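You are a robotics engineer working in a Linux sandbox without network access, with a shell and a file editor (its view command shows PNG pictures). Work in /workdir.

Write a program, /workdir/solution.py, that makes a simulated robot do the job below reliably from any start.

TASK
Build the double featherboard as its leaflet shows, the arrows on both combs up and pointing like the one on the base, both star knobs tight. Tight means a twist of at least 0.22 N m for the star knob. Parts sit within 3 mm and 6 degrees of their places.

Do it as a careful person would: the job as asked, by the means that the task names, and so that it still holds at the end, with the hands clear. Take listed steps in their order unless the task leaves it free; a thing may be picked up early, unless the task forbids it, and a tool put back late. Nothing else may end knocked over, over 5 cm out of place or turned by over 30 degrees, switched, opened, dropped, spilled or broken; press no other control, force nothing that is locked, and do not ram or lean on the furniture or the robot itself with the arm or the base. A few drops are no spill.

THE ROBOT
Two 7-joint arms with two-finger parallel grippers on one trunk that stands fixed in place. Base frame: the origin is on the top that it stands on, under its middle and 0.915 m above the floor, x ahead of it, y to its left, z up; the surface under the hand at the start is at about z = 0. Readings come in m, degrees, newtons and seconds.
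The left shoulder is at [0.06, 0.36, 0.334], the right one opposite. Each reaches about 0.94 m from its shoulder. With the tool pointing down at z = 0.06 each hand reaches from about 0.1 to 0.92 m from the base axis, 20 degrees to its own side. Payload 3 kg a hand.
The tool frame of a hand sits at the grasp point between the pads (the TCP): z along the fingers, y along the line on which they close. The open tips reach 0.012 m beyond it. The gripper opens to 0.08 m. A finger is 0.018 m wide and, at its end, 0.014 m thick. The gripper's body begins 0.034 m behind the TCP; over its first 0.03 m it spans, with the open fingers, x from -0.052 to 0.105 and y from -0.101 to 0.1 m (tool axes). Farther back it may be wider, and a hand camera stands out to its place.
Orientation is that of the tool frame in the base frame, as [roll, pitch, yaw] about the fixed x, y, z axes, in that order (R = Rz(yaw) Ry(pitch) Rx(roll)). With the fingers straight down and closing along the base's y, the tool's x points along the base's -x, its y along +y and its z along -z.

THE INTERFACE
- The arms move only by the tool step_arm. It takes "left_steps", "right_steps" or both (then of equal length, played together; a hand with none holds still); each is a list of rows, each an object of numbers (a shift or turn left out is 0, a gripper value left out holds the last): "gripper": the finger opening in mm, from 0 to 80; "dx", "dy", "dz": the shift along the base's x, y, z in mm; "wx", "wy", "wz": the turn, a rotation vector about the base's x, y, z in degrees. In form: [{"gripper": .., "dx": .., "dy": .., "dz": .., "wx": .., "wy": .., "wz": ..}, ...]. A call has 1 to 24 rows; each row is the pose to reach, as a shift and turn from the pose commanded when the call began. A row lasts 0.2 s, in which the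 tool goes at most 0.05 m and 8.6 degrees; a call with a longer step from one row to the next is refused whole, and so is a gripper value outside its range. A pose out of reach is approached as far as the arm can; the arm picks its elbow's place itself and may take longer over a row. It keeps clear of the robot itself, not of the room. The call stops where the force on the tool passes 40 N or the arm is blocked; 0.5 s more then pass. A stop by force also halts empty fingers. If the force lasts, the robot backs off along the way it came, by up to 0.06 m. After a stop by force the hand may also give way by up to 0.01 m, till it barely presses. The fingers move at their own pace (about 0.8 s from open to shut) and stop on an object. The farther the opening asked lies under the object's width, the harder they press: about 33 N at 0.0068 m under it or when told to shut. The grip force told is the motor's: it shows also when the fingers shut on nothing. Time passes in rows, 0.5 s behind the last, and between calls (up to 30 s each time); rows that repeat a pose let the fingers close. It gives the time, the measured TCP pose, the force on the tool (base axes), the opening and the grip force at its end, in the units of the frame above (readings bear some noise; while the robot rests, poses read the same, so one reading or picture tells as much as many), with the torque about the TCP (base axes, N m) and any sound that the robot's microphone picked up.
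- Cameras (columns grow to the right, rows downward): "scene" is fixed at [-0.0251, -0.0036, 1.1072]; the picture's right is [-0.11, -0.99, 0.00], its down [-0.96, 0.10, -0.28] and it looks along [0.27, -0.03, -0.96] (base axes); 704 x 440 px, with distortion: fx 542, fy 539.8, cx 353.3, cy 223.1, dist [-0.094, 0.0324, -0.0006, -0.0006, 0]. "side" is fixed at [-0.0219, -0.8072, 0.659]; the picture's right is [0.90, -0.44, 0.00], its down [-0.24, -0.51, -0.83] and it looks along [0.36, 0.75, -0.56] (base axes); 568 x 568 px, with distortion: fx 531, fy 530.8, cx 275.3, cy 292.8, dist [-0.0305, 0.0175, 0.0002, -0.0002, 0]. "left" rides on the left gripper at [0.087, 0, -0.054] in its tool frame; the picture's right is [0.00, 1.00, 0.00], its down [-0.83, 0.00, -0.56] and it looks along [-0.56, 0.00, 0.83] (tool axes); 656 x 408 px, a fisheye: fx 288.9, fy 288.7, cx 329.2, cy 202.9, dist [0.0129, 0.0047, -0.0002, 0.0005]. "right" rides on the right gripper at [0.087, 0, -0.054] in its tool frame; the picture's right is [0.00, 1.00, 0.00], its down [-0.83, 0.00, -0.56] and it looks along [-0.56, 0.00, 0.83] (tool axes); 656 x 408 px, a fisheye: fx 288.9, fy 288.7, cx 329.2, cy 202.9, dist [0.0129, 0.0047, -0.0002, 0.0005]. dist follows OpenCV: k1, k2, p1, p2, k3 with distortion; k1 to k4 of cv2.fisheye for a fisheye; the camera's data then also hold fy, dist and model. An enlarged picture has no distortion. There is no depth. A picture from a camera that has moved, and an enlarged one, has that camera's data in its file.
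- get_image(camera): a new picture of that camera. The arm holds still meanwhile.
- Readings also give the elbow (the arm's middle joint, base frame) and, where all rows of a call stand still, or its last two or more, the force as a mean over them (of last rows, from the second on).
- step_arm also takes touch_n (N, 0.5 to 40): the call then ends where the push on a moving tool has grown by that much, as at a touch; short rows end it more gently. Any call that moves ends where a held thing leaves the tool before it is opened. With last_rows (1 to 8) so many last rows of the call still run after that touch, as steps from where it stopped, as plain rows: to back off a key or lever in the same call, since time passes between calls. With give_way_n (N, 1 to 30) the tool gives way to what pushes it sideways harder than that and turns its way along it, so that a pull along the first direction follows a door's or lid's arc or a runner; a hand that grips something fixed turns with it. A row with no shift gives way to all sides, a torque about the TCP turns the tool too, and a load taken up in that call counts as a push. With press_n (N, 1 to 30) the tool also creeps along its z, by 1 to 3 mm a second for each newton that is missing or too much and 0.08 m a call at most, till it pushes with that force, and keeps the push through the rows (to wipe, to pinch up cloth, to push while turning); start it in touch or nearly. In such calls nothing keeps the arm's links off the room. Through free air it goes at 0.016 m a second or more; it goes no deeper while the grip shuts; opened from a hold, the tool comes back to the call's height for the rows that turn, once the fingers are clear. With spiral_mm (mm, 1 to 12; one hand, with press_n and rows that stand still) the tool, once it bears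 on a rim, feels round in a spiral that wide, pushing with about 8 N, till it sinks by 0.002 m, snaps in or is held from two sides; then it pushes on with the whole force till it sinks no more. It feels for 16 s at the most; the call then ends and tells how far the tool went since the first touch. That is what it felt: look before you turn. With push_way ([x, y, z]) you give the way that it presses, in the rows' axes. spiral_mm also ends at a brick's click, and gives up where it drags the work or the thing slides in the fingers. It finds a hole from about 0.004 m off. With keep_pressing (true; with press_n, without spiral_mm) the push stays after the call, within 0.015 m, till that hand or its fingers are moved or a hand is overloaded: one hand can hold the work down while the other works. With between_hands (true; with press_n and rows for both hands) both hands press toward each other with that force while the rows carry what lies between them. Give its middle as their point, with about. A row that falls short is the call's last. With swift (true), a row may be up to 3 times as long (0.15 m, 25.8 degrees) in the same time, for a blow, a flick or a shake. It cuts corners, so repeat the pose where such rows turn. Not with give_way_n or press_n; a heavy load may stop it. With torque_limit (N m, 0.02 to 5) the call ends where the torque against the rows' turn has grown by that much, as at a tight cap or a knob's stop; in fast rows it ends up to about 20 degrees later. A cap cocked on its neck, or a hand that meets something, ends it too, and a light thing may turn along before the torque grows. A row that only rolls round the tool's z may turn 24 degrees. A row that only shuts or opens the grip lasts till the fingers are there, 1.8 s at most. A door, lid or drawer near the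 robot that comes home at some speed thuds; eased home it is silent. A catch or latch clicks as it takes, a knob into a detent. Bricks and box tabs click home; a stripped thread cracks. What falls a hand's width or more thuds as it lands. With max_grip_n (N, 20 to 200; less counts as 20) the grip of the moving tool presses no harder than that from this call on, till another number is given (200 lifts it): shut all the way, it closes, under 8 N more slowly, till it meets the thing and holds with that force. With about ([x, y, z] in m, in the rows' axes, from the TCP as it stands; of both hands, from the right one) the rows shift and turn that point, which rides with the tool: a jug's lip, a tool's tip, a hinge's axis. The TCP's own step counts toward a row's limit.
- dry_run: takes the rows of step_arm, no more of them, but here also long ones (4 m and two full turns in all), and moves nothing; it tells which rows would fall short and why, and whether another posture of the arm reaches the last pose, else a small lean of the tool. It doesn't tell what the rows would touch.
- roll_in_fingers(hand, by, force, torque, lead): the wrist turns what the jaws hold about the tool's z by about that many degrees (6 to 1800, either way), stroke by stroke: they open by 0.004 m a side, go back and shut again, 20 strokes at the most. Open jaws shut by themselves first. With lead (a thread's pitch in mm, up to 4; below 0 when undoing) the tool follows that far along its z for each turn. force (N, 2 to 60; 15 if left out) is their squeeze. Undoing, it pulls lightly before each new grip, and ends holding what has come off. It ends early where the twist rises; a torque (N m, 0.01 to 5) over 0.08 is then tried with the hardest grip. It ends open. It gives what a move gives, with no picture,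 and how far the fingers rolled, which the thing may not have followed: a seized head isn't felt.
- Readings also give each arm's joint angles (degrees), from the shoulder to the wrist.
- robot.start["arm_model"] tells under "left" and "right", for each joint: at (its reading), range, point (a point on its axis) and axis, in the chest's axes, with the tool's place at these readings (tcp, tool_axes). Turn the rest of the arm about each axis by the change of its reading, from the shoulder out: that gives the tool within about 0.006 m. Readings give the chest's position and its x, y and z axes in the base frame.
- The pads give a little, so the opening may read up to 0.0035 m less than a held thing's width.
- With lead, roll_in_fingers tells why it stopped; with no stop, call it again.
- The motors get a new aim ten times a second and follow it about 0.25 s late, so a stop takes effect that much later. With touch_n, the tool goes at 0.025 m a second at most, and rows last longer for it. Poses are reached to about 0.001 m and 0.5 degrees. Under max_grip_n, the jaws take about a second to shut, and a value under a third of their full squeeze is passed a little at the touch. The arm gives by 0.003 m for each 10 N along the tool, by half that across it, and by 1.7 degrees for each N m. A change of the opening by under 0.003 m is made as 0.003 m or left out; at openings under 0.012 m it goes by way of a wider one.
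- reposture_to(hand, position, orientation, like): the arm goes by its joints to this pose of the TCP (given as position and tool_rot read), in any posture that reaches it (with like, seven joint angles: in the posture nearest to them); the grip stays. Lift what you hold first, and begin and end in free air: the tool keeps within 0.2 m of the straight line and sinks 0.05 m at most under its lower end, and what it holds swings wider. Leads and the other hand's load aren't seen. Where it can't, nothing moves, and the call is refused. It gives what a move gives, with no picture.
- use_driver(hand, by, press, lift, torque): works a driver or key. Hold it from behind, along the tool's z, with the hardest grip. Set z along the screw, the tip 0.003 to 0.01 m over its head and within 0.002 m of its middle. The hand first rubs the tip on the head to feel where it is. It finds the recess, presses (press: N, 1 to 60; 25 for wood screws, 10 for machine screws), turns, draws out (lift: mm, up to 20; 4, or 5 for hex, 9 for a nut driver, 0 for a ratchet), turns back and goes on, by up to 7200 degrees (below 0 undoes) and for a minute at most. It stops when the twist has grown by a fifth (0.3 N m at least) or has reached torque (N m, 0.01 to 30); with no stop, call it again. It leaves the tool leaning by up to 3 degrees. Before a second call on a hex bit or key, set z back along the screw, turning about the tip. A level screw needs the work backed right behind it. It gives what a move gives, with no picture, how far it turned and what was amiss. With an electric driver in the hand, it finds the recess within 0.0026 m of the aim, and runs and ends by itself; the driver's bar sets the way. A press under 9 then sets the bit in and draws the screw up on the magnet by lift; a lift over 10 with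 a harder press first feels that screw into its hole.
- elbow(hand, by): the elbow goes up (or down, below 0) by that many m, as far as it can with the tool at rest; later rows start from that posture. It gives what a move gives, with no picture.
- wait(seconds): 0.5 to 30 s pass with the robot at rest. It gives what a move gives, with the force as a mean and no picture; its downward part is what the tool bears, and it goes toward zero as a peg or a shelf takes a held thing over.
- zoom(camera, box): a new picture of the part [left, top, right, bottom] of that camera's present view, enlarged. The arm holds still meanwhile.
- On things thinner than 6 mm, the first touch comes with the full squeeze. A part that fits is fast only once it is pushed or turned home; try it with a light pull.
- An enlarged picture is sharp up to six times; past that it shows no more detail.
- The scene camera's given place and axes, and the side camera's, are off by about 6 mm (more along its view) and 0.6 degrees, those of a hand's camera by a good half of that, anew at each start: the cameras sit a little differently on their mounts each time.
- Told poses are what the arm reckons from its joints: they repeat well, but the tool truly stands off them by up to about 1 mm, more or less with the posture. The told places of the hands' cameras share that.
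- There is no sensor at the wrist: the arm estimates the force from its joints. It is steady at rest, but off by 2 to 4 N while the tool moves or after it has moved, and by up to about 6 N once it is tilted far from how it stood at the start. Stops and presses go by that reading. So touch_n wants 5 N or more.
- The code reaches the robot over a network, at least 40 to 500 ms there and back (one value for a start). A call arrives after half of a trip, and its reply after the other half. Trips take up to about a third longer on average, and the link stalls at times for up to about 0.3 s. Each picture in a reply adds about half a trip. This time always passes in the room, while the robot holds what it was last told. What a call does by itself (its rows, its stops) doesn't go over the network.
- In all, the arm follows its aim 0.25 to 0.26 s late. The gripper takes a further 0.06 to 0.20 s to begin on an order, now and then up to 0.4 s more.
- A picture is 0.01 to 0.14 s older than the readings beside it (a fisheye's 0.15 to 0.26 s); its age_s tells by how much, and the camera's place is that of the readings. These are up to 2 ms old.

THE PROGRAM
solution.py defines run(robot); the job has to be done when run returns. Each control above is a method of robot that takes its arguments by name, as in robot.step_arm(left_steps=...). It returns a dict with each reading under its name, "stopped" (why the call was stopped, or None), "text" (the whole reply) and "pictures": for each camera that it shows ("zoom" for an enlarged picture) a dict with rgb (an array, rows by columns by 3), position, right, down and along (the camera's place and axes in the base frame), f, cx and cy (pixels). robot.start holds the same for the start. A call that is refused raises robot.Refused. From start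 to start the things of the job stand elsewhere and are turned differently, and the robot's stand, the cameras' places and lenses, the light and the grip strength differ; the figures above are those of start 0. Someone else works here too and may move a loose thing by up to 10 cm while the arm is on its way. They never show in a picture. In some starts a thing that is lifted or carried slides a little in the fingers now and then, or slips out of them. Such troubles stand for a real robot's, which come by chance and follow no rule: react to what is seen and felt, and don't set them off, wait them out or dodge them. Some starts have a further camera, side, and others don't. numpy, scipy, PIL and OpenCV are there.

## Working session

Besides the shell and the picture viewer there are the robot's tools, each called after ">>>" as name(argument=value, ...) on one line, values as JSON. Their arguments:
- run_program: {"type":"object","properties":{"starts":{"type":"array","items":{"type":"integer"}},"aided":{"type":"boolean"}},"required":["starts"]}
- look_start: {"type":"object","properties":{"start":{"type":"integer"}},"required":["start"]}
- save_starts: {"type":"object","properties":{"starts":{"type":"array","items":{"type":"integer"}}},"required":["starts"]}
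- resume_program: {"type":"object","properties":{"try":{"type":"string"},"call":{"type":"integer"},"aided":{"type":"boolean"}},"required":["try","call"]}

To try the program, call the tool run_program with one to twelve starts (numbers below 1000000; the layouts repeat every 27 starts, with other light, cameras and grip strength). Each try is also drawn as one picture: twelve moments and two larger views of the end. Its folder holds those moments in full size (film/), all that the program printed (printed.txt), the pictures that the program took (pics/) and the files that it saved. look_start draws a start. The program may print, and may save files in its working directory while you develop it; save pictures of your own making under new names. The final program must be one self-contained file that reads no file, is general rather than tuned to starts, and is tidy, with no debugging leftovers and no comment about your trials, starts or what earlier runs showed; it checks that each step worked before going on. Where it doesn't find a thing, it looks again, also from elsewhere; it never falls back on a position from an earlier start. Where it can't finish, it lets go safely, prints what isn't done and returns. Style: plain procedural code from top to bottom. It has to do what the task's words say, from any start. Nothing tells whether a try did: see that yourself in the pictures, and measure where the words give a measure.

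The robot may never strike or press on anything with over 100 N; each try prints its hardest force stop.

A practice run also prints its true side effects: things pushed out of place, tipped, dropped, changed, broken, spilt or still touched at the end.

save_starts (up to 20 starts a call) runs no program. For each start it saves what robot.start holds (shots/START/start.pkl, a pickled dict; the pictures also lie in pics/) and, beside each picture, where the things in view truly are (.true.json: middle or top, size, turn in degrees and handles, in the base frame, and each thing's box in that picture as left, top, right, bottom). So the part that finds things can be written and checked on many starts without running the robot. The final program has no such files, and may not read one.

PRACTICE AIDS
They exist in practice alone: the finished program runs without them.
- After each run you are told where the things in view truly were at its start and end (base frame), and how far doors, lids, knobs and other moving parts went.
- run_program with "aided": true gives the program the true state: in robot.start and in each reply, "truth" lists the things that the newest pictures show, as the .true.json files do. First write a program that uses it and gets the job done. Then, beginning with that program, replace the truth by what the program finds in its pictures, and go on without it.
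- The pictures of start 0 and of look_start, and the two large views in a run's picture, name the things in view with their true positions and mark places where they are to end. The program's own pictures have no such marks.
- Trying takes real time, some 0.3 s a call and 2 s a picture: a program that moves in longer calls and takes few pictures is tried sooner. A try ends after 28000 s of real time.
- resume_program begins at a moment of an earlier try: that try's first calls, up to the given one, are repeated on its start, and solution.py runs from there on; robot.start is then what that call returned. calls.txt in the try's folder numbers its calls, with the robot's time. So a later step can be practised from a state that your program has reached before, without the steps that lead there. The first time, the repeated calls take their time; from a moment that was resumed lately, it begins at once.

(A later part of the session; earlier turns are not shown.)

```bash
cd /workdir; cat src/c_shapes.py src/g_find.py
```

```text
# ---------------------------------------------------------------- the parts
# A shape is a table of edge points: place, direction, the normals of the two faces that meet
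# there, and whether the edge is sharp (a smooth one shows only on the outline). Sizes in mm.

def edge_rows(a, b, normal_1, normal_2, sharp, spacing):
    count = max(1, round(np.linalg.norm(b - a) / spacing))
    places = a + (b - a) * ((np.arange(count) + 0.5) / count)[:, None]
    return np.c_[places / 1000, np.tile(np.r_[unit(b - a), normal_1, normal_2, sharp], (count, 1))]


def loft(rings, spacing, sharp_rings=None):
    """Edges of a solid given by anticlockwise polygons (z, corners), from the bottom up."""
    rings = [np.c_[corners, np.full(len(corners), z)] for z, corners in rings]
    sides = [unit(np.cross(np.roll(low, -1, 0) - low, high - low)) for low, high in zip(rings, rings[1:])]
    faces = [np.tile(-UP, (len(rings[0]), 1))] + sides + [np.tile(UP, (len(rings[0]), 1))]
    rows = []
    for k, ring in enumerate(rings):
        for i in range(len(ring)):
            sharp = sharp_rings is None or k in sharp_rings
            rows.append(edge_rows(ring[i], ring[(i + 1) % len(ring)], faces[k][i], faces[k + 1][i], sharp, spacing))
            if k < len(sides):
                corner = sides[k][i - 1] @ sides[k][i] < 0.6
                rows.append(edge_rows(ring[i], rings[k + 1][i], sides[k][i - 1], sides[k][i], corner, spacing))
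    return np.vstack(rows)


def marking(corners, z, facing, spacing, closed=True):
    """Edges of a figure on a flat face: a printed arrow, or the rim of a hole."""
    ring = np.c_[corners, np.full(len(corners), z)]
    pairs = zip(ring if closed else ring[:-1], np.roll(ring, -1, 0))
    return np.vstack([edge_rows(a, b, facing * UP, facing * UP, True, spacing) for a, b in pairs])


def circle(radius, count=48, lobes=0.0, y=0.0):
    a = 2 * np.pi * np.arange(count) / count
    return (radius + lobes * np.cos(6 * a))[:, None] * np.c_[np.cos(a), np.sin(a)] + [0, y]


def rectangle(x0, x1, y0, y1):
    return np.array([[x0, y0], [x1, y0], [x1, y1], [x0, y1]], float)


def arrow(x, length, head=17.5, width=7.0, shaft=2.0):
    tail, neck = length / 2, head - length / 2
    return np.array([[-shaft, tail], [-shaft, neck], [-width, neck], [0, -tail], [width, neck], [shaft, neck], [shaft, tail]]) + [x, 0]


def mm_block(x0, x1, y0, y1, z0, z1):
    low, high = np.array([x0, y0, z0]) / 1000, np.array([x1, y1, z1]) / 1000
    return block((low + high) / 2, high - low)


def shape(edges, middle, slabs=(), rounds=(), blocks=None, balls=()):
    """Slabs and rounds (y, radius, lobes, z0, z1) hide edges; the arms avoid the blocks; balls cover it when held."""
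    edges, middle = np.vstack(edges), np.array(middle) / 1000
    return Record(edges=edges, middle=middle, radius=np.linalg.norm(edges[:, :3] - middle, axis=1).max(),
                                 slabs=slabs, rounds=np.array(rounds, float) / 1000, blocks=blocks or slabs,
                                 balls=np.array(balls, float) / 1000)


STUD_Y, STUD_TOP, PLATE, COMB, SPACER, WASHER, KNOB = 0.045, 0.079, 0.016, 0.014, 0.020, 0.002, 0.024


BASE_ARROW = marking(arrow(-43.1, 46.3, 17.7, 7.15, 2.05), 16, 1, 1.5)


def base_shape():
    """Its origin lies on the board midway between the studs; its arrow points along -y."""
    edges = [loft([(0, rectangle(-60, 14, -84.3, 84.3)), (15, rectangle(-60, 14, -84.3, 84.3)),
                   (16, rectangle(-59, 13, -83.3, 83.3))], 3, sharp_rings=[]), BASE_ARROW]
    edges += [loft([(16, circle(3.95, 24, y=y)), (76.9, circle(3.95, 24, y=y)), (78.8, circle(2.5, 24, y=y))], 2, [])
              for y in (-45, 45)]
    plate = mm_block(-60, 14, -84.3, 84.3, 0, 16)
    return shape(edges, [-23, 0, 16], [plate], [[y, 4, 0, 0, 78] for y in (-45, 45)],
                 [plate] + [mm_block(-4, 4, y - 4, y + 4, 0, 79) for y in (-45, 45)])


def comb_shape():
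    """Its origin lies on the plain face midway between the slots; feathers along +x, arrow along -y."""
    outline = np.array([[-13.5, -75], [13.5, -75], [13.5, -61.5], [42.5, -76.5], [42.5, 60], [13.5, 75], [-13.5, 75]])
    edges = [loft([(0, outline), (14, outline)], 3)]
    edges += [marking(rectangle(-8, 8, y - 4.6, y + 4.6), z, facing, 1.5) for y in (-45, 45) for z, facing in ((0, -1), (14, 1))]
    edges.append(marking(arrow(0.4, 46.2), 14, 1, 1.5))
    balls = [[x, y, 7, 9] for x in (-5, 14.5, 34) for y in np.linspace(-68, 68, 7)]
    return shape(edges, [14.5, 0, 7], [mm_block(-13.5, 13.5, -75, 75, 0, 14), mm_block(13.5, 42.5, -62, 60, 0, 14)],
                 blocks=[mm_block(-13.5, 42.5, -76.5, 75, 0, 14)], balls=balls)


def ring_shape(radius, bore, height):
    edges = [loft([(0, circle(radius)), (height, circle(radius))], 1.5),
             marking(circle(bore, 24), 0, -1, 1.5), marking(circle(bore, 24), height, 1, 1.5)]
    return shape(edges, [0, 0, height / 2], rounds=[[0, radius, 0, 0, height]],
                 blocks=[mm_block(-radius, radius, -radius, radius, 0, height)], balls=[[0, 0, height / 2, radius]])


def knob_shape():
    """Its origin lies at the mouth of its thread; one lobe points along +x."""
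    rim, inset = circle(17.9, 72, 2.15), circle(16.0, 72, 2.1)
    edges = [loft([(12, inset), (13.2, rim), (21.9, rim), (24, inset)], 1.5, [0, 3]),
             loft([(0, circle(9.6)), (12, circle(9.6))], 1.5, [0]), marking(circle(4.0, 24), 0, -1, 1.5)]
    return shape(edges, [0, 0, 12], rounds=[[0, 9.6, 0, 0, 12], [0, 17.6, 2.15, 13, 23]],
                 blocks=[mm_block(-19, 19, -19, 19, 0, 24)], balls=[[0, 0, 15, 19]])


def board_shape():
    outline = rectangle(-155, 155, -380, 380)
    return shape([loft([(0, outline), (12, outline)], 5)], [0, 0, 12], [mm_block(-155, 155, -380, 380, 0, 12)])


def pads_shape():
    """The edges of the dark finger pads, fully open, as the hand's camera sees them. Its origin is the TCP."""
    lines = np.array([[[8.7, 42, 10.7], [8.7, 48.5, 10.7]], [[8.7, 49.8, 9], [8.7, 49.9, -3]],
                      [[7, 48.7, -4.7], [-6.5, 48.7, -4.7]], [[-8.6, 48, -4.7], [-8.6, 42, -4.7]]])
    facing = unit([1, 0, -1])
    return shape([edge_rows(a * [1, s, 1], b * [1, s, 1], facing, facing, True, 0.6) for a, b in lines for s in (-1, 1)], [0, 0, 0])


SHAPES = {"base": base_shape(), "comb": comb_shape(), "spacer": ring_shape(11, 4.5, 20),
          "washer": ring_shape(12, 4.4, 2), "knob": knob_shape(), "board": board_shape(), "pads": pads_shape()}


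# ---------------------------------------------------------------- finding things

LARGE, SMALL = ("comb", "base"), ("washer", "knob", "spacer")
COUNT = {"base": 1, "comb": 2, "spacer": 2, "washer": 2, "knob": 2}
FAIR = {"base": 0.2, "comb": 0.4, "spacer": 0.33, "washer": 0.4, "knob": 0.27}


def add_thing(kind, T, merit):
    now.things.append(Record(kind=kind, T=T, merit=merit))
    return now.things[-1]


def forget(thing):
    now.things = [kept for kept in now.things if kept is not thing]


def doubts(kind, T):
    """How often a part that was taken to lie there could not be picked up."""
    return sum(np.linalg.norm(middle_of(kind, T) - spot) < 0.012 for spot in now.misses)


def lying(kind):
    """The things of a kind that lie on the bench, the surest first."""
    things = [thing for thing in now.things if thing.kind == kind]
    return sorted(things, key=lambda thing: doubts(kind, thing.T) - thing.merit - 0.3 * thing.T[2, 2])


def missing(kind):
    return COUNT[kind] - sum(thing.kind == kind for thing in [*now.things, *now.fitted.values(), *now.held.values()] if thing)


def find_board(pictures):
    """The kit board's pose: the rectangle of its size that covers most blue and least wood."""
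    grain = 0.004
    xs, ys = np.arange(-0.1, 0.8, grain), np.arange(-0.8, 0.8, grain)
    grid = np.stack(np.broadcast_arrays(xs[:, None], ys[None], BOARD_TOP), -1)
    votes = np.zeros(grid.shape[:2], np.float32)
    for picture in pictures:
        uv = pixels(picture, grid)
        colour = sample(cv2.GaussianBlur(picture["rgb"].astype(np.float32), (0, 0), 1), uv) + 4
        shown = in_picture(picture, uv) & (colour.sum(-1) > 70)
        if shown.sum() > 500:
            blueness = np.log(colour[..., 2] / colour[..., 0])
            wood, bluest = np.percentile(blueness[shown], [35, 97])
            blueness = (blueness - wood) / max(bluest - wood, 0.4)
            votes += shown * (1.0 * (blueness > 0.65) - 0.3 * (blueness < 0.2))
    options = []
    for yaw in range(-20, 21, 2):
        stencil = np.zeros((221, 221), np.float32)
        corners = (rectangle(-1, 1, -1, 1) * BOARD_SIZE[:2] / 2 / grain) @ turn(UP, yaw)[:2, :2].T + 110
        cv2.fillConvexPoly(stencil, corners[:, ::-1].round().astype(np.int32), 1)
        _, best, _, (column, row) = cv2.minMaxLoc(cv2.filter2D(votes, -1, stencil, borderType=cv2.BORDER_CONSTANT))
        options.append((best, pose([xs[row], ys[column], 0], turn(UP, yaw))))
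    best, T = max(options, key=lambda option: option[0])
    return T if best > 0.25 * BOARD_SIZE[:2].prod() / grain ** 2 else None


def measure_board(overview):
    """Fits the kit board's outline to the rim of the blue in a view. Returns the board's colour there."""
    colour = np.median(overview.image[silhouette(overview, "board", now.board, -0.02) & overview.valid], 0) + 4
    red, _, blue = np.moveaxis(np.log((overview.image + 4) / colour), -1, 0)
    is_blue = cv2.GaussianBlur(100 * (blue - red > -0.22).astype(np.float32), (0, 0), 1)
    rim = Record(**dict(vars(overview), image=np.dstack([is_blue] * 3), noise=1.0))
    now.board = refine([rim], "board", now.board, [20, 20, 0.1, 0.05, 0.05, 2], searches=(16, 12, 8, 6, 4, 3, 2))
    return colour


def lying_ways(kind):
    """The ways in which a part may lie, as axes: first the common ones, then those propped on an edge."""
    common, propped = {
        "base": ([(0, 4, 0)], []),
        "comb": ([(0, 4, 0), (180, 4, 0)], [(tilt, 4, 0) for tilt in (-90, -20, 20, 160, 200)]),
        "spacer": ([(0, 360, 0), (90, 15, 0)], [(30, 30, 0), (60, 30, 0)]),
        "washer": ([(0, 360, 0)], [(25, 45, 0)]),
        "knob": ([(tilt, 360, spin) for tilt in (0, 180) for spin in (0, 15, 30, 45)] + [(52, 15, 30), (90, 15, 30)],
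                 [(tilt, 30, spin) for tilt in (25, 70, 115, 155) for spin in (0, 30)])}[kind]
    return [[turn(UP, yaw) @ turn([0, 1, 0], tilt) @ turn(UP, spin) for tilt, step, spin in ways for yaw in range(0, 360, step)]
            for ways in (common, propped)]


WAYS = {kind: lying_ways(kind) for kind in LARGE + SMALL}


def lay(kind, axes, spot=(0, 0, 0)):
    """The pose of a part that lies with these axes and has its lowest point at the height of the spot under its middle."""
    form = SHAPES[kind]
    middle = axes @ form.middle
    return pose(spot - np.r_[middle[:2], (form.edges[:, :3] @ axes[2]).min()], axes)


def surfaces(spot, way, reach, things):
    """What is met on coming down that way through a spot, or within reach of it: frames that have their z off the surface."""
    points = spot + np.c_[np.vstack([[0, 0], circle(reach, 8)]), np.zeros(9)]
    heights, frames = np.full(len(points), -9.0), [None] * len(points)
    for T, half in bearers(things):
        k = np.abs(T[2, :3]).argmax()
        normal = T[:3, k] * np.sign(T[2, k])
        face = T[:3, 3] + half[k] * normal
        hits = points + ((face - points) @ normal)[:, None] * way / (way @ normal)
        for i in np.flatnonzero((distance_to_blocks(hits, [(T, half)]) < 0.001) & (hits[:, 2] > heights)):
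            heights[i], frames[i] = hits[i, 2], pose(hits[0], swing(UP, normal))
    return list({round(frame[2, 3], 3): frame for frame in frames if frame is not None}.values())


def silhouette(view, kind, T, grow):
    """The pixels that a part covers, with a margin of that many metres."""
    points, mask = SHAPES[kind].edges[:, :3], np.zeros(view.valid.shape, np.uint8)
    stud = points[:, 2] > PLATE + 0.001
    pieces = [~stud, np.hypot(points[:, 0], points[:, 1] - STUD_Y) < 0.005, np.hypot(points[:, 0], points[:, 1] + STUD_Y) < 0.005]
    for piece in pieces if kind == "base" else [slice(None)]:
        outline = cv2.convexHull(np.clip(view_pixels(view, apply(T, points[piece])), -9999, 9999).round().astype(np.int32))
        cv2.fillConvexPoly(mask, outline, 1)
        cv2.polylines(mask, [outline], True, int(grow > 0), max(1, int(2 * abs(grow) / view.grain)))
    return mask > 0


def blank_out(view, things):
    """Takes these things, the room and the robot out of what is searched in a view."""
    across = np.linspace(0, 2 * view.half, 80)
    points = on_plane(view, np.stack(np.meshgrid(across, across), -1).reshape(-1, 2), BOARD_TOP * UP)
    columns = [block(SHOULDER[hand] * [1, 1, 0.5], [0.13, 0.13, 0.36]) for hand in HANDS]
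    hidden = behind_blocks(points, view.T[:3, 3], room_blocks() + columns + view.picture["hiders"], 0.002)
    view.free &= ~cv2.resize(hidden.reshape(80, 80).astype(np.uint8), view.valid.shape).astype(bool)
    for thing in things:
        view.free &= ~silhouette(view, thing.kind, thing.T, 0.003)
    view.soft = view.soft * view.free[..., None]


def shows_arrow(view, T, others):
    """Whether the base's white arrow stands out from its plate just where it should, as far as it is in sight."""
    rim, inward = apply(T, BASE_ARROW[:, :3]), 0.0014 * np.cross(UP, BASE_ARROW[:, 3:6]) @ T[:3, :3].T
    shown = in_view(view, view_pixels(view, rim)) & uncovered(view, rim, "base", T, others + riders("base", T))
    inside, outside = sample(view.image, view_pixels(view, np.array([rim + inward, rim - inward])))[:, shown, 0]
    return shown.sum() > 8 and np.mean(inside > 1.3 * outside) > 0.6


def has_its_colour(view, kind, T, others):
    """The base has its arrow. Against the board's blue, a washer is yellow, a knob dark grey, and a spacer has lights and shades."""
    if kind == "base":
        return shows_arrow(view, T, others)
    inside = silhouette(view, kind, T, -0.002) & view.valid
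    if kind == "comb" or not inside.any():
        return inside.any()
    red, green, blue = np.log((view.image[inside] + 4) / now.board_colour[view.picture["camera"]]).T
    is_yellow, is_green = np.median(red - blue) > 0.9, np.median(green - (red + blue) / 2) > 0.06
    dark, middling, light = np.percentile(green, [3, 50, 97])
    return {"washer": is_yellow, "knob": not is_yellow and not is_green and middling < 0.15,
            "spacer": not is_yellow and light > 0.15 and light - dark > 0.22}[kind]


def is_at_rest(kind, T, others):
    """Whether a part at that pose touches what is under it, without reaching into it."""
    return kind in LARGE or abs(distance_to_blocks(apply(T, SHAPES[kind].edges[::3, :3]), bearers(others)).min()) < 0.0045


def busy_spots(view):
    """Pixels round which edges run in all directions, as on a small thing; the busiest first."""
    width, strength = 0.01 / view.grain, np.linalg.norm(view.soft, axis=-1)
    busy = (cv2.GaussianBlur(strength ** 2, (0, 0), width)
            - np.linalg.norm(cv2.GaussianBlur(view.soft * strength[..., None], (0, 0), width), axis=-1))
    rows, columns = np.nonzero((busy == ndimage.maximum_filter(busy, int(3 * width))) & (busy > 0.02) & view.free)
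    return np.c_[columns, rows][np.argsort(-busy[rows, columns])]


def best_fit(view, kind, guesses, within, slack, others, count, by_colour, unmoved=()):
    """Slides each guess over the view and fits the best few, and the unmoved ones. Returns the best support and its pose."""
    matches = sorted((slide_match(view, kind, T, within, others) for T in guesses), key=lambda match: -match[0])
    matches = list(itertools.islice((T for _, T in matches if is_at_rest(kind, T, others)), count)) or guesses[:1]
    fits = [refine([view], kind, T, slack, searches=(8, 5, 4, 3, 2, 2), others=others) for T in [*matches, *unmoved]]
    likely = [is_at_rest(kind, T, others) and (not by_colour or has_its_colour(view, kind, T, others)) for T in fits]
    return max(((support(view, kind, T, others) * is_likely, T) for T, is_likely in zip(fits, likely)), key=lambda fit: fit[0])


def identify(view, kind, uv, within, others, ways, earlier=()):
    """The best support and pose for a small part near that pixel that lies in one of these ways, or about as it did earlier."""
    spot, guesses = on_plane(view, uv, 0.02 * UP), list(earlier)
    for ground, axes in itertools.product(surfaces(spot, unit(view.T[:3, 3] - spot), 0.018, others), ways):
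        T = ground @ lay(kind, axes)
        guesses.append(shifted(T, on_plane(view, uv, middle_of(kind, T), ground[:3, 2]) - middle_of(kind, T)))
    return best_fit(view, kind, guesses, within, [8, 8, 1.5, 6, 6, 12], others, 4, by_colour=not earlier)


def is_taken(spot):
    """Whether a small part that is known, or a stud, fills that spot."""
    studs = [apply(base.T, [0, y, 0]) for base in lying("base") for y in (-STUD_Y, STUD_Y)]
    return (any(np.linalg.norm((spot - stud)[:2]) < 0.012 for stud in studs)
            or any(np.linalg.norm(spot - middle_of(thing.kind, thing.T)) < 0.012 for thing in known() if thing.kind in SMALL))


def find_small(view, centre, reach, thorough, on_top=False):
    """Notes the small parts in a view that are not yet known: those beside the large parts, or also those on top of them."""
    blank_out(view, [thing for thing in known() if thing.kind in SMALL or not on_top])
    kinds = [kind for kind in SMALL if not on_top or missing(kind) > 0]
    for uv in busy_spots(view):
        if np.abs(on_plane(view, uv, centre) - centre)[:2].max() > reach or not view.free[uv[1], uv[0]]:
            continue
        near = view.image[max(uv[1] - 40, 0):uv[1] + 40, max(uv[0] - 40, 0):uv[0] + 40, 1]
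        has_dark = np.percentile(near, 8) < now.board_colour[view.picture["camera"]][1]
        fits = [(*identify(view, kind, uv, 0.025, known(), sum(WAYS[kind][:1 + thorough], [])), kind)
                for kind in kinds if kind != "knob" or has_dark]
        merit, T, kind = max(fits, key=lambda fit: fit[0] - FAIR[fit[2]], default=(0, None, "knob"))
        if T is not None and merit > FAIR[kind] + 0.12 * min(doubts(kind, T), 2) and not is_taken(middle_of(kind, T)):
            share_in_sight = visible_edges(view, kind, T, known())[3]
            blank_out(view, [add_thing(kind, T, merit * share_in_sight)])
    for kind in kinds:
        while missing(kind) < 0:
            forget(lying(kind)[-1])


def fit_large(view, kind, T, others, within=0.015):
    """The best support and pose for a comb or the base that lies about as at T."""
    heights, yaws, slack = (0, -0.008, 0.008), (0, -3, 3), [8, 8, 8, 10, 10, 5]
    if kind == "base":
        T = pose(np.r_[T[:2, 3], BOARD_TOP], upright(T[:3, :3]))
        heights, yaws, slack = (0,), (0, -1.5, 1.5, -3, 3, -5, 5), [8, 8, 0.7, 0.2, 0.2, 5]
    for within in (within, 0.006):
        start = middle_of(kind, T)
        spins = [pose(start) @ pose(axes=turn(UP, yaw)) @ pose(-start) @ T for yaw in yaws]
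        merit, T = best_fit(view, kind, [shifted(spun, dz * UP) for spun in spins for dz in heights], within, slack, others, 2, True, [T])
        if np.linalg.norm(middle_of(kind, T) - start) < 0.0015:
            break
    return merit, T


def confirm_large(camera, kind, T):
    """Notes a comb or the base if an enlarged picture shows it about at T. Tells whether it does."""
    merit, T = fit_large(view_of(camera, middle_of(kind, T), 0.125), kind, T, known())
    if merit > FAIR[kind]:
        add_thing(kind, T, merit)
    return merit > FAIR[kind]


def find_large(overview, kind, guesses, within):
    """Notes the combs or the base, as far as they are missing, by sliding these guesses over a view."""
    top_comb = [part for part in now.fitted.values() if kind == "base" and part.kind == "comb"][-1:]
    for _ in range(missing(kind) + 1):
        if missing(kind) <= 0:
            break
        blank_out(overview, known())
        match, T = max((slide_match(overview, kind, T, within, landmarks=top_comb) for T in guesses), key=lambda fit: fit[0])
        if match < 0.22:
            break
        if not confirm_large(overview.picture["camera"], kind, T):
            blank_out(overview, [Record(kind=kind, T=T)])


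def find_comb_on_base(hand, B):
    """Notes a comb that has come down on the base, which stands about at B. It may lean on it at any angle."""
    view = view_of(hand, apply(B, [0, 0, 0.03]), 0.15)
    overview = make_view(view.picture, apply(B, [0, 0, 0.03]), 0.24, 0.0015, level=True)
    base = Record(kind="base", T=B)
    for thing in [base] + riders("base", B):
        for uv in visible_edges(overview, thing.kind, thing.T, riders("base", B) * (thing is base))[1]:
            cv2.circle(overview.soft, uv.round().astype(int).tolist(), 1, 0, -1)
    matches = []
    for tilt, z in itertools.product(range(0, 360, 18), (0.003, 0.025)):
        guesses = [B @ lay("comb", turn(UP, yaw + half) @ turn([0, 1, 0], tilt), (0, 0, z)) for yaw in range(-12, 13, 4) for half in (0, 180)]
        matches.append(max((slide_match(overview, "comb", T, 0.09) for T in guesses), key=lambda match: match[0]))
    others = [thing for thing in known() if thing.kind != "base" and thing.T[2, 3] < 0.03]
    fits = [fit_large(view, "comb", T, others) for _, T in sorted(matches, key=lambda match: -match[0])[:6]]
    fits = [(merit, T) for merit, T in fits if all(np.linalg.norm(T[:3, 3] - thing.T[:3, 3]) > 0.01 for thing in known() + riders("base", B))]
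    merit, T = max(fits, key=lambda fit: fit[0], default=(0, None))
    dbg('comb on base', [(round(m, 2), (1000 * middle_of('comb', F)).round().astype(int).tolist(), round(angle(F[:3, 2], UP))) for m, F in fits])  #DBG
    if merit > FAIR["comb"]:
        add_thing("comb", T, merit)


def scan(hand, centre, reach, thorough=False):
    """Looks afresh at what lies within reach of centre, from where the hand's camera is."""
    overview = make_view(photo(hand), centre, reach + 0.1, reach / 110, level=True)
    if hand not in now.board_colour:
        now.board_colour[hand] = measure_board(overview)
    earlier = [thing for thing in now.things if np.abs(middle_of(thing.kind, thing.T) - centre)[:2].max() < reach - 0.02]
    for thing in earlier:
        forget(thing)
    for thing in earlier:
        if thing.kind in LARGE:
            confirm_large(hand, thing.kind, thing.T)
    for kind, z in (("comb", BOARD_TOP + 0.004), ("base", BOARD_TOP)):
        find_large(overview, kind, [lay(kind, axes, (*centre[:2], z)) for axes in sum(WAYS[kind][:1 + thorough], [])], reach)
    for dx, dy in rectangle(-0.5, 0.5, -0.5, 0.5) * reach:
        tile = centre + [dx, dy, 0]
        picture = close_up(hand, tile, reach / 2 + 0.035)
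        find_small(make_view(picture, tile, reach / 2 + 0.04, 0.0005, level=True), tile, reach / 2 + 0.005, thorough)
    dbg('scan', hand, centre, [(t.kind, (1000 * middle_of(t.kind, t.T)).round().astype(int).tolist(), round(angle(t.T[:3, 2], UP)), round(float(t.merit), 2)) for t in now.things])  #DBG


def overlook(hands, target, distance, yaw=0, slant=0):
    """Brings the camera of one of these hands to that distance above the target. Returns the hand."""
    sight = turn([0, 1, 0], -19) @ UP
    options, blocks = [], obstacles()
    for extra in (0, 35, -35, 70, -70, 110, -110, 180):
        for hand, lean in itertools.product(hands, (0, 14, -14)):
            axes = tool_axes(yaw + extra, slant + lean - 19)
            T = pose(target - axes @ (now.seat[hand][:3, 3] + distance * sight), axes)
            found = tool_clearance([T], hand_balls(WIDEST), blocks)[0] > 0.03 and best_posture(hand, [T], blocks, joints(hand))
            if found:
                options.append((found[0] + 6 * abs(lean) + abs(extra), hand, found[1]))
        if options and min(option[0] for option in options) < 150 + abs(extra):
            break
    if not options:
        raise Trouble(f"no camera can be brought above {target.round(2)}")
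    _, hand, posture = min(options, key=lambda option: option[0])
    park(other(hand), np.linspace(joints(hand), posture, 12))
    follow_way(hand, posture)
    set_grip(hand, WIDEST)
    return hand
```

```bash
cd /workdir; cat src/h_plan.py
```

```text
# ---------------------------------------------------------------- planning
# A grip says how a hand holds a part: its kind, its pose T in the tool frame, and the width between the fingers.

TOP_COMB = PLATE + COMB + SPACER

# The places on the base, in the leaflet's order. The upper comb leans its weight a little back onto the spacers.
PLACES = [Record(name=name, kind=name.split()[-1], spot=np.array(spot)) for name, spot in (
    ("lower comb", (0, 0, PLATE)),
    ("first spacer", (0, STUD_Y, PLATE + COMB)), ("second spacer", (0, -STUD_Y, PLATE + COMB)),
    ("upper comb", (-0.0009, 0, TOP_COMB)),
    ("first washer", (0, STUD_Y, TOP_COMB + COMB)), ("second washer", (0, -STUD_Y, TOP_COMB + COMB)),
    ("first knob", (0, -STUD_Y, TOP_COMB + COMB + WASHER)), ("second knob", (0, STUD_Y, TOP_COMB + COMB + WASHER)))]
UPPER_COMB, KNOBS = PLACES[3], PLACES[6:]

THREAD_START = STUD_TOP - 0.005
HOVER = 0.08
LEANS = (0, 10, -10, 22, -22, 28, 35, -35, -42, -48)
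RESTS = {"comb": (0, 180), "spacer": (0, 90), "washer": (0,), "knob": (0, 90, 180)}


def across(first, step):
    return [turn(UP, a)[:, 0] for a in range(first, 180, step)]


# Where the fingers may close on a part: point, direction, width, how far the TCP may stand back from the point, a cost.
PINCHES = {
    "comb": [((0.0145, y, 0.007), (1, 0, 0), 0.056, (0.009, 0.0115), 1000 * abs(y)) for y in (0, -0.03, 0.03, -0.052, 0.052)]
    + [((x, 0, 0.007), UP, COMB, (0.002, 0.007), 60) for x in (0, 0.028)],
    "spacer": [((0, 0, 0.01), way, 0.022, (0.007, 0.0095), 0) for way in across(0, 15)]
    + [((0, 0, 0.01), UP, SPACER, (0.005, 0.008), 60)],
    "washer": [((0, 0, 0.001), way, 0.024, (0.007, 0.0135), 0) for way in across(0, 15)],
    "knob": [((0, 0, 0.018), way, 0.0355, (0.003, 0.0085), 0) for way in across(30, 60)]
    + [((0, 0, 0.018), way, 0.039, (0.003, 0.0085), 40) for way in across(0, 60)]
    + [((0, 0, 0.002), way, 0.0192, (0.003, 0.006), 40) for way in across(0, 30)]}


def base_pose():
    if not lying("base"):
        raise Trouble("the base is not where it was")
    return lying("base")[0].T


def backed(T, distance):
    return T @ pose([0, 0, -distance])


def right_way_up(kind, T, up=UP):
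    """A ring has no top and no front: of its equal poses, the one with z most nearly up and y across that."""
    if kind not in ("spacer", "washer"):
        return T
    z = T[:3, 2] * (1 if T[:3, 2] @ up >= 0 else -1)
    y = unit(np.cross(z, [1, 0, 0]) if angle(z, up) < 8 else np.cross(up, z))
    axes = np.c_[np.cross(y, z), y, z]
    return pose(middle_of(kind, T) - axes @ SHAPES[kind].middle, axes)


def grips_on(kind, T, blocks):
    """The grips that an open hand can take on a part at T, the best first; each has its cost and its opening."""
    grips, points = [], apply(T, SHAPES[kind].edges[::2, :3])
    blocks = [one for one in blocks if distance_to_blocks(T[None, :3, 3], [one])[0] < 0.25]
    for point, way, width, backs, cost in PINCHES[kind]:
        way, shut = T[:3, :3] @ way, hand_balls(width + 0.004)
        for y, lean in itertools.product((way, -way) if abs(way[2]) < 0.35 else (), LEANS):
            z = unit(y * y[2] - UP)
            axes = np.c_[np.cross(y, z), y, z] @ turn([0, 1, 0], -lean)
            # Leaning fingers that stand on the ground reach a flat part only with their low corner.
            slope = axes[:, 0] @ T[:3, 2]
            ways = [(k, aside) for k in range(len(backs)) for aside in (0, -0.004, 0.004, -0.007, 0.007)
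                    if backs[k] < FINGERTIP or 0.009 * abs(slope) - aside * slope < 0.0008]
            poses = [pose(apply(T, point) + axes @ [aside, 0, -backs[k]], axes) for k, aside in ways]
            options = []
            for spare in (0.018, 0.008):
                balls = hand_balls(min(width + spare, WIDEST))
                options += [(cost + 2 * abs(lean) + 60 * k + 8000 * abs(aside) + 5000 * (0.018 - spare) + 20000 * max(0, 0.005 - room),
                             at, width + spare, backs[k], balls)
                            for (k, aside), at, room in zip(ways, poses, tool_clearance(poses, balls, blocks)) if room > 0.0012]
            for price, at, wide, back, balls in sorted(options, key=lambda option: option[0])[:4]:
                if (ball_gaps(points, apply(at, shut[:, :3]), shut[:, 3]).min() > 0
                        and (tool_clearance([backed(at, d) for d in (0.02, 0.05, HOVER)], balls, blocks) > (0.002, 0.004, 0.012)).all()):
                    grips.append(Record(kind=kind, T=inverse(at) @ T, width=width, opening=wide, cost=price, feels=back > FINGERTIP))
                    break
    return sorted(grips, key=lambda grip: grip.cost)


FREE_GRIPS = {kind: grips_on(kind, pose(UP), []) for kind in ("comb", "knob")}


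def tool_for(grip, place, yaw):
    """The tool's pose that has a part at its place, or a knob at the start of its thread. A comb leaves no choice of yaw."""
    T = base_pose() @ pose(np.r_[place.spot[:2], THREAD_START] if grip.kind == "knob" else place.spot)
    if grip.kind != "comb":
        T = pose(T[:3, 3], turn(UP, yaw + 90 - heading(grip.T[1, :3])))
    return T @ inverse(grip.T)


def viewpoint_for(grip, place, seat):
    """The tool's pose from which the camera sees both the part in the hand and the studs."""
    height = STUD_TOP + 0.022 - (THREAD_START if grip.kind == "knob" else place.spot[2])
    return shifted(seat, base_pose()[:3, :3] @ [0.09 * (grip.kind == "comb"), 0, height])


def hides_base(hand, grip, at):
    """Whether the part in a hand at that pose keeps its camera from seeing the base's arrow."""
    arrow_rim, camera = apply(base_pose(), BASE_ARROW[:, :3]), (at @ now.seat[hand])[:3, 3]
    return behind_shape(arrow_rim, camera, grip.kind, at @ grip.T, 0.002).mean() > 0.6


def plan_fitting(hand, grip, place, near):
    """How a hand with that grip best brings the part to its place, or None."""
    lean = angle(grip.T[:3, 2], -UP)
    if lean > (9 if grip.kind == "knob" else 36):
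        return None
    blocks, balls, plans = obstacles(level=True), hand_balls(min(grip.width + 0.012, WIDEST)), []
    for yaw in (0,) if grip.kind == "comb" else (0, 30, -30, 60, -60, 90, -90, 135, -135, 180):
        if plans and abs(yaw) > abs(plans[0].yaw) + 30:
            break
        seat = tool_for(grip, place, yaw)
        viewpoint = viewpoint_for(grip, place, seat)
        drops = np.array([0] if grip.kind == "knob" else [0, 0.002, 0.004, 0.006])
        room = tool_clearance([shifted(seat, drop * UP) for drop in drops], balls, blocks)
        if grip.kind == "knob":
            room = room.clip(max=tool_clearance([tool_for(grip, place, a) for a in range(0, 360, 20)], balls, blocks).min())
        prices = np.where(room > 0.0008, 12000 * drops + 15000 * np.maximum(0, 0.004 - room), np.inf)
        can_see = tool_clearance([viewpoint], balls, blocks)[0] > 0.015 and not hides_base(hand, grip, viewpoint)
        if np.isfinite(prices.min()) and can_see:
            found = best_posture(hand, [viewpoint, seat], blocks, near)
            if found:
                plans.append(Record(cost=found[0] + prices.min() + 0.7 * abs(yaw) + lean, posture=found[1],
                                    yaw=yaw, drop=drops[prices.argmin()]))
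    return min(plans, key=lambda plan: plan.cost, default=None)


def plan_meeting(giver, grip, theirs, near):
    """The postures in which two hands best meet, pointing at each other, with a part between them. Or None."""
    taker, blocks, plans = other(giver), obstacles(), []
    for y, spin in itertools.product((0, -0.14, 0.14), range(5, 360, 90)):
        middle = np.array([now.board[0, 3] + 0.06, y, 0.23])
        at = pose(middle, turn([1, 0, 0], -90 * MIRROR[giver]) @ turn(UP, spin))
        at_theirs = at @ grip.T @ inverse(theirs.T)
        if min(tool_clearance([T], cover_with(held), blocks)[0] for T, held in ((at, grip), (at_theirs, theirs))) < 0.025:
            continue
        giving = best_posture(giver, [at, backed(at, HOVER)], blocks, near)
        taking = giving and best_posture(taker, [backed(at_theirs, HOVER), at_theirs], blocks, joints(taker))
        if taking:
            over_base = max(0, 0.15 - abs(y - base_pose()[1, 3]))
            plans.append(Record(cost=giving[0] + taking[0] + 500 * over_base, giving=giving[1], taking=taking[1], grip=theirs))
    return min(plans, key=lambda plan: plan.cost, default=None)


def plan_handover(giver, grip, place, near):
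    """How a part that is held from below best goes over to the other hand, so that this one can fit it. Or None."""
    if angle(grip.T[:3, 2], UP) > 36 or grip.kind not in FREE_GRIPS:
        return None
    mine, options = hand_balls(min(grip.width + 0.018, WIDEST)), []
    for theirs in FREE_GRIPS[grip.kind]:
        if options and theirs.cost > options[0][1].cost + 25:
            break
        balls = hand_balls(min(theirs.opening, WIDEST))
        centres = np.array([apply(backed(grip.T @ inverse(theirs.T), d), balls[:, :3]) for d in (0, 0.02)])
        if (ball_gaps(centres, mine[:, :3], mine[:, 3]) - balls[:, 3]).min() > 0.004:
            fitting = plan_fitting(other(giver), theirs, place, joints(other(giver)))
            if fitting:
                options.append((fitting.cost + theirs.cost, theirs))
    for cost, theirs in sorted(options, key=lambda option: option[0]):
        meeting = plan_meeting(giver, grip, theirs, near)
        if meeting:
            meeting.cost += cost
            return meeting
    return None


def free_spots(kind, start):
    """Spots on the kit board with room for a part: well away from other things, and not far from start."""
    grid = np.array(list(itertools.product(np.linspace(-0.1, 0.1, 9), np.linspace(-0.32, 0.32, 25), [BOARD_TOP])))
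    spots = apply(now.board, grid)
    room = distance_to_blocks(spots + 0.004 * UP, obstacles()[2:]) - (0.04 if kind == "comb" else 0.02)
    from_base = np.linalg.norm((spots - base_pose()[:3, 3])[:, :2], axis=1)
    cost = (np.linalg.norm((spots - start)[:, :2], axis=1) + 8 * np.maximum(0, 0.05 - room)
            + 3 * np.maximum(0, 0.2 - from_base) + 2 * np.abs(grid[:, 0] + 0.01))
    chosen = []
    for k in np.argsort(cost):
        if room[k] > 0.005 and from_base[k] > 0.14 and all(np.linalg.norm(spots[k] - spot) > 0.055 for spot in chosen):
            chosen.append(spots[k])
    return chosen[:8]


def effort_to_stand_up(kind, T, blocks):
    """What it costs a hand to get at a part on its side, leaning far over its top end so as to stand it up."""
    costs = [np.inf]
    for top, hand in itertools.product((T[:3, 2], -T[:3, 2])[:1 + (kind == "spacer")], HANDS):
        at = pose(middle_of(kind, T) + 0.01 * UP, tool_axes(heading(top), LEANS[-1]))
        if tool_clearance([at, backed(at, HOVER)], hand_balls(0.05), blocks).min() > 0.005:
            costs += (best_posture(hand, [backed(at, HOVER), at], blocks, joints(hand)) or [])[:1]
    return min(costs)


def plan_setting_down(hand, grip, rest, near, slack=15):
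    """How a hand best puts a part on the kit board, tilted by about that angle of rest. Or None."""
    blocks, balls = obstacles(), hand_balls(min(grip.width + 0.012, WIDEST))
    tilts = {lean: angle((tool_axes(0, lean) @ grip.T[:3, :3])[:, 2], UP) for lean in (0, *range(-48, 36, 4), 35)}
    misses = {lean: abs((min(tilt, 180 - tilt) if grip.kind in ("spacer", "washer") else tilt) - rest) for lean, tilt in tilts.items()}
    leans = sorted((lean for lean in misses if misses[lean] <= slack), key=lambda lean: misses[lean] + 0.2 * abs(lean))
    spots = free_spots(grip.kind, tool_at(hand, near)[:3, 3]) if leans else []
    for lean, spot in itertools.product(leans[:1] + leans[2::2], spots):
        plans = []
        for yaw in range(-135, 181, 45):
            T = lay(grip.kind, tool_axes(yaw, lean) @ grip.T[:3, :3], spot)
            poses = [shifted(T @ inverse(grip.T), drop * UP) for drop in (0, 0.003, 0.006)]
            poses = [at for at, room in zip(poses, tool_clearance(poses, balls, blocks)) if room > 0.0008]
            if poses and distance_to_blocks(apply(T, SHAPES[grip.kind].edges[::4, :3]), blocks[2:]).min() > 0.008:
                found = best_posture(hand, [shifted(poses[0], HOVER * UP), poses[0]], blocks, near)
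                cost = found[0] + (effort_to_stand_up(grip.kind, T, blocks) if rest == 90 else 0) if found else np.inf
                if np.isfinite(cost):
                    plans.append(Record(cost=cost + 6 * misses[lean], posture=found[1], at=poses[0], T=T))
        if plans:
            return min(plans, key=lambda plan: plan.cost)
    return None


def plan_picking(thing, place):
    """The best hand, grip and posture for a part: to fit it at once, by way of the other hand, or to put it down better."""
    T, blocks = right_way_up(thing.kind, thing.T), obstacles(but=thing)
    grips = grips_on(thing.kind, T, blocks)
    sequels = [(plan_fitting, place), (plan_handover, place)] if thing.kind == place.kind else []
    sequels += [(plan_setting_down, rest) for rest in RESTS[thing.kind]]
    starts = {}
    for awkward, (plan_sequel, aim) in itertools.product((False, True), sequels):
        plans = []
        for number, grip in enumerate(grips):
            if (grip.cost > 200) != awkward:
                continue
            if plans and grip.cost > plans[0].grip.cost + 35:
                break
            at = T @ inverse(grip.T)
            for hand in HANDS:
                if any(tried == hand and is_close(at, where) for tried, where in now.failed_grasps):
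                    continue
                if (number, hand) not in starts:
                    starts[number, hand] = best_posture(hand, [backed(at, HOVER), at], blocks, joints(hand))
                start = starts[number, hand]
                if start and all(grip.cost + start[0] < plan.first_cost + 50 for plan in plans):
                    sequel = plan_sequel(hand, grip, aim, start[1])
                    if sequel:
                        plans.append(Record(first_cost=grip.cost + start[0], cost=grip.cost + start[0] + sequel.cost,
                                            hand=hand, grip=grip, posture=start[1], at=at, sequel=plan_sequel))
        if plans:
            return min(plans, key=lambda plan: plan.cost)
    if now.failed_grasps:
        now.failed_grasps = []
        return plan_picking(thing, place)
    raise NoRoom(f"no hand can take the {thing.kind} at {T[:3, 3].round(3)}")


def plan_pushing(thing, way, distance, blocks):
    """How the shut fingers of a hand best push a part that far along that way; one on edge is pushed over. Or None."""
    points, middle = apply(thing.T, SHAPES[thing.kind].edges[:, :3]), middle_of(thing.kind, thing.T)
    bottom, top = points[:, 2].min(), points[:, 2].max()
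    heights = np.arange(top - 0.02 if top - bottom > 0.04 else bottom + 0.002, max(top - 0.007, bottom + 0.003), 0.006)
    asides = (0, 0.012, -0.012, 0.022, -0.022) if thing.kind == "comb" else (0,)
    across_way, balls, options = np.cross(UP, way), hand_balls(0.002), []
    for height, aside in itertools.product(heights, asides):
        ahead = (np.abs((points - middle) @ across_way - aside) < 0.017) & (points[:, 2] > height - 0.003)
        if not ahead.any() or len(options) > 5:
            continue
        start = middle + aside * across_way - (((middle - points[ahead]) @ way).max() + 0.023) * way
        for yaw, lean in itertools.product((0, 90, 180, 270), (0, 20, -20, -35)):
            at = pose([*start[:2], height + FINGERTIP + 0.003 * (lean != 0)], tool_axes(heading(way) + yaw, lean))
            stations = [shifted(at, HOVER * UP), at, shifted(at, (distance + 0.009) * way)]
            path = [shifted(at, d * way) for d in np.arange(0, distance + 0.01, 0.008)]
            path += [shifted(T, z * UP) for T in stations[1:] for z in (0.02, 0.05, HOVER)]
            if tool_clearance([at], balls, blocks_of([thing]))[0] > 0.002 and tool_clearance(path, balls, blocks).min() > 0.001:
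                options.append((4000 * abs(aside) + 2 * abs(lean), stations))
    plans = []
    for (cost, stations), hand in itertools.product(sorted(options, key=lambda option: option[0])[:4], HANDS):
        found = best_posture(hand, stations, blocks, joints(hand))
        if found:
            plans.append(Record(cost=cost + found[0] / 2, hand=hand, posture=found[1], at=stations[1], way=way, distance=distance))
    return min(plans, key=lambda plan: plan.cost, default=None)


def plan_shoving(thing):
    """How a part that no hand can take is best pushed to where one can, or at least to more room. Or None."""
    kind, options, plans = thing.kind, [], []
    blocks = [one for one in obstacles(but=thing) if distance_to_blocks(thing.T[None, :3, 3], [one])[0] < 0.4]
    points = apply(thing.T, SHAPES[kind].edges[::3, :3]) + 0.005 * UP
    on_edge = kind == "comb" and abs(thing.T[2, 2]) < 0.5
    for bearing, distance in itertools.product(range(0, 360, 30), (0.04, 0.08, 0.125) if kind == "comb" else (0.025, 0.05, 0.09)):
        way = base_pose()[:3, :3] @ turn(UP, bearing)[:, 0]
        path = points + np.arange(0, distance + 0.001, 0.005)[:, None, None] * way
        rooms = np.array([distance_to_blocks(path, [one]).min(1) for one in blocks])
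        if (rooms.min(1) > np.minimum(rooms[:, 0], 0.003) - 0.002).all():
            end = apply(inverse(now.board), middle_of(kind, thing.T) + distance * way)
            off_board = (np.abs(end[:2]) > BOARD_SIZE[:2] / 2 - 0.02).any()
            squareness = abs(way @ thing.T[:3, 2]) * 10 if on_edge else np.abs(way @ thing.T[:3, :2]).max() * 4 * (kind == "comb")
            options.append((400 * distance + 150 * off_board - 3000 * min(0.03, rooms[2:, -1].min()) - 100 * squareness, way, distance))
    for cost, way, distance in sorted(options, key=lambda option: option[0]):
        plan = len(plans) < 4 and plan_pushing(thing, way, distance, blocks)
        if plan:
            grips = [] if on_edge else grips_on(kind, right_way_up(kind, shifted(thing.T, distance * way)), blocks)
            plan.cost += cost + min([250] + [grip.cost for grip in grips])
            plans.append(plan)
    return min(plans, key=lambda plan: plan.cost, default=None)
```

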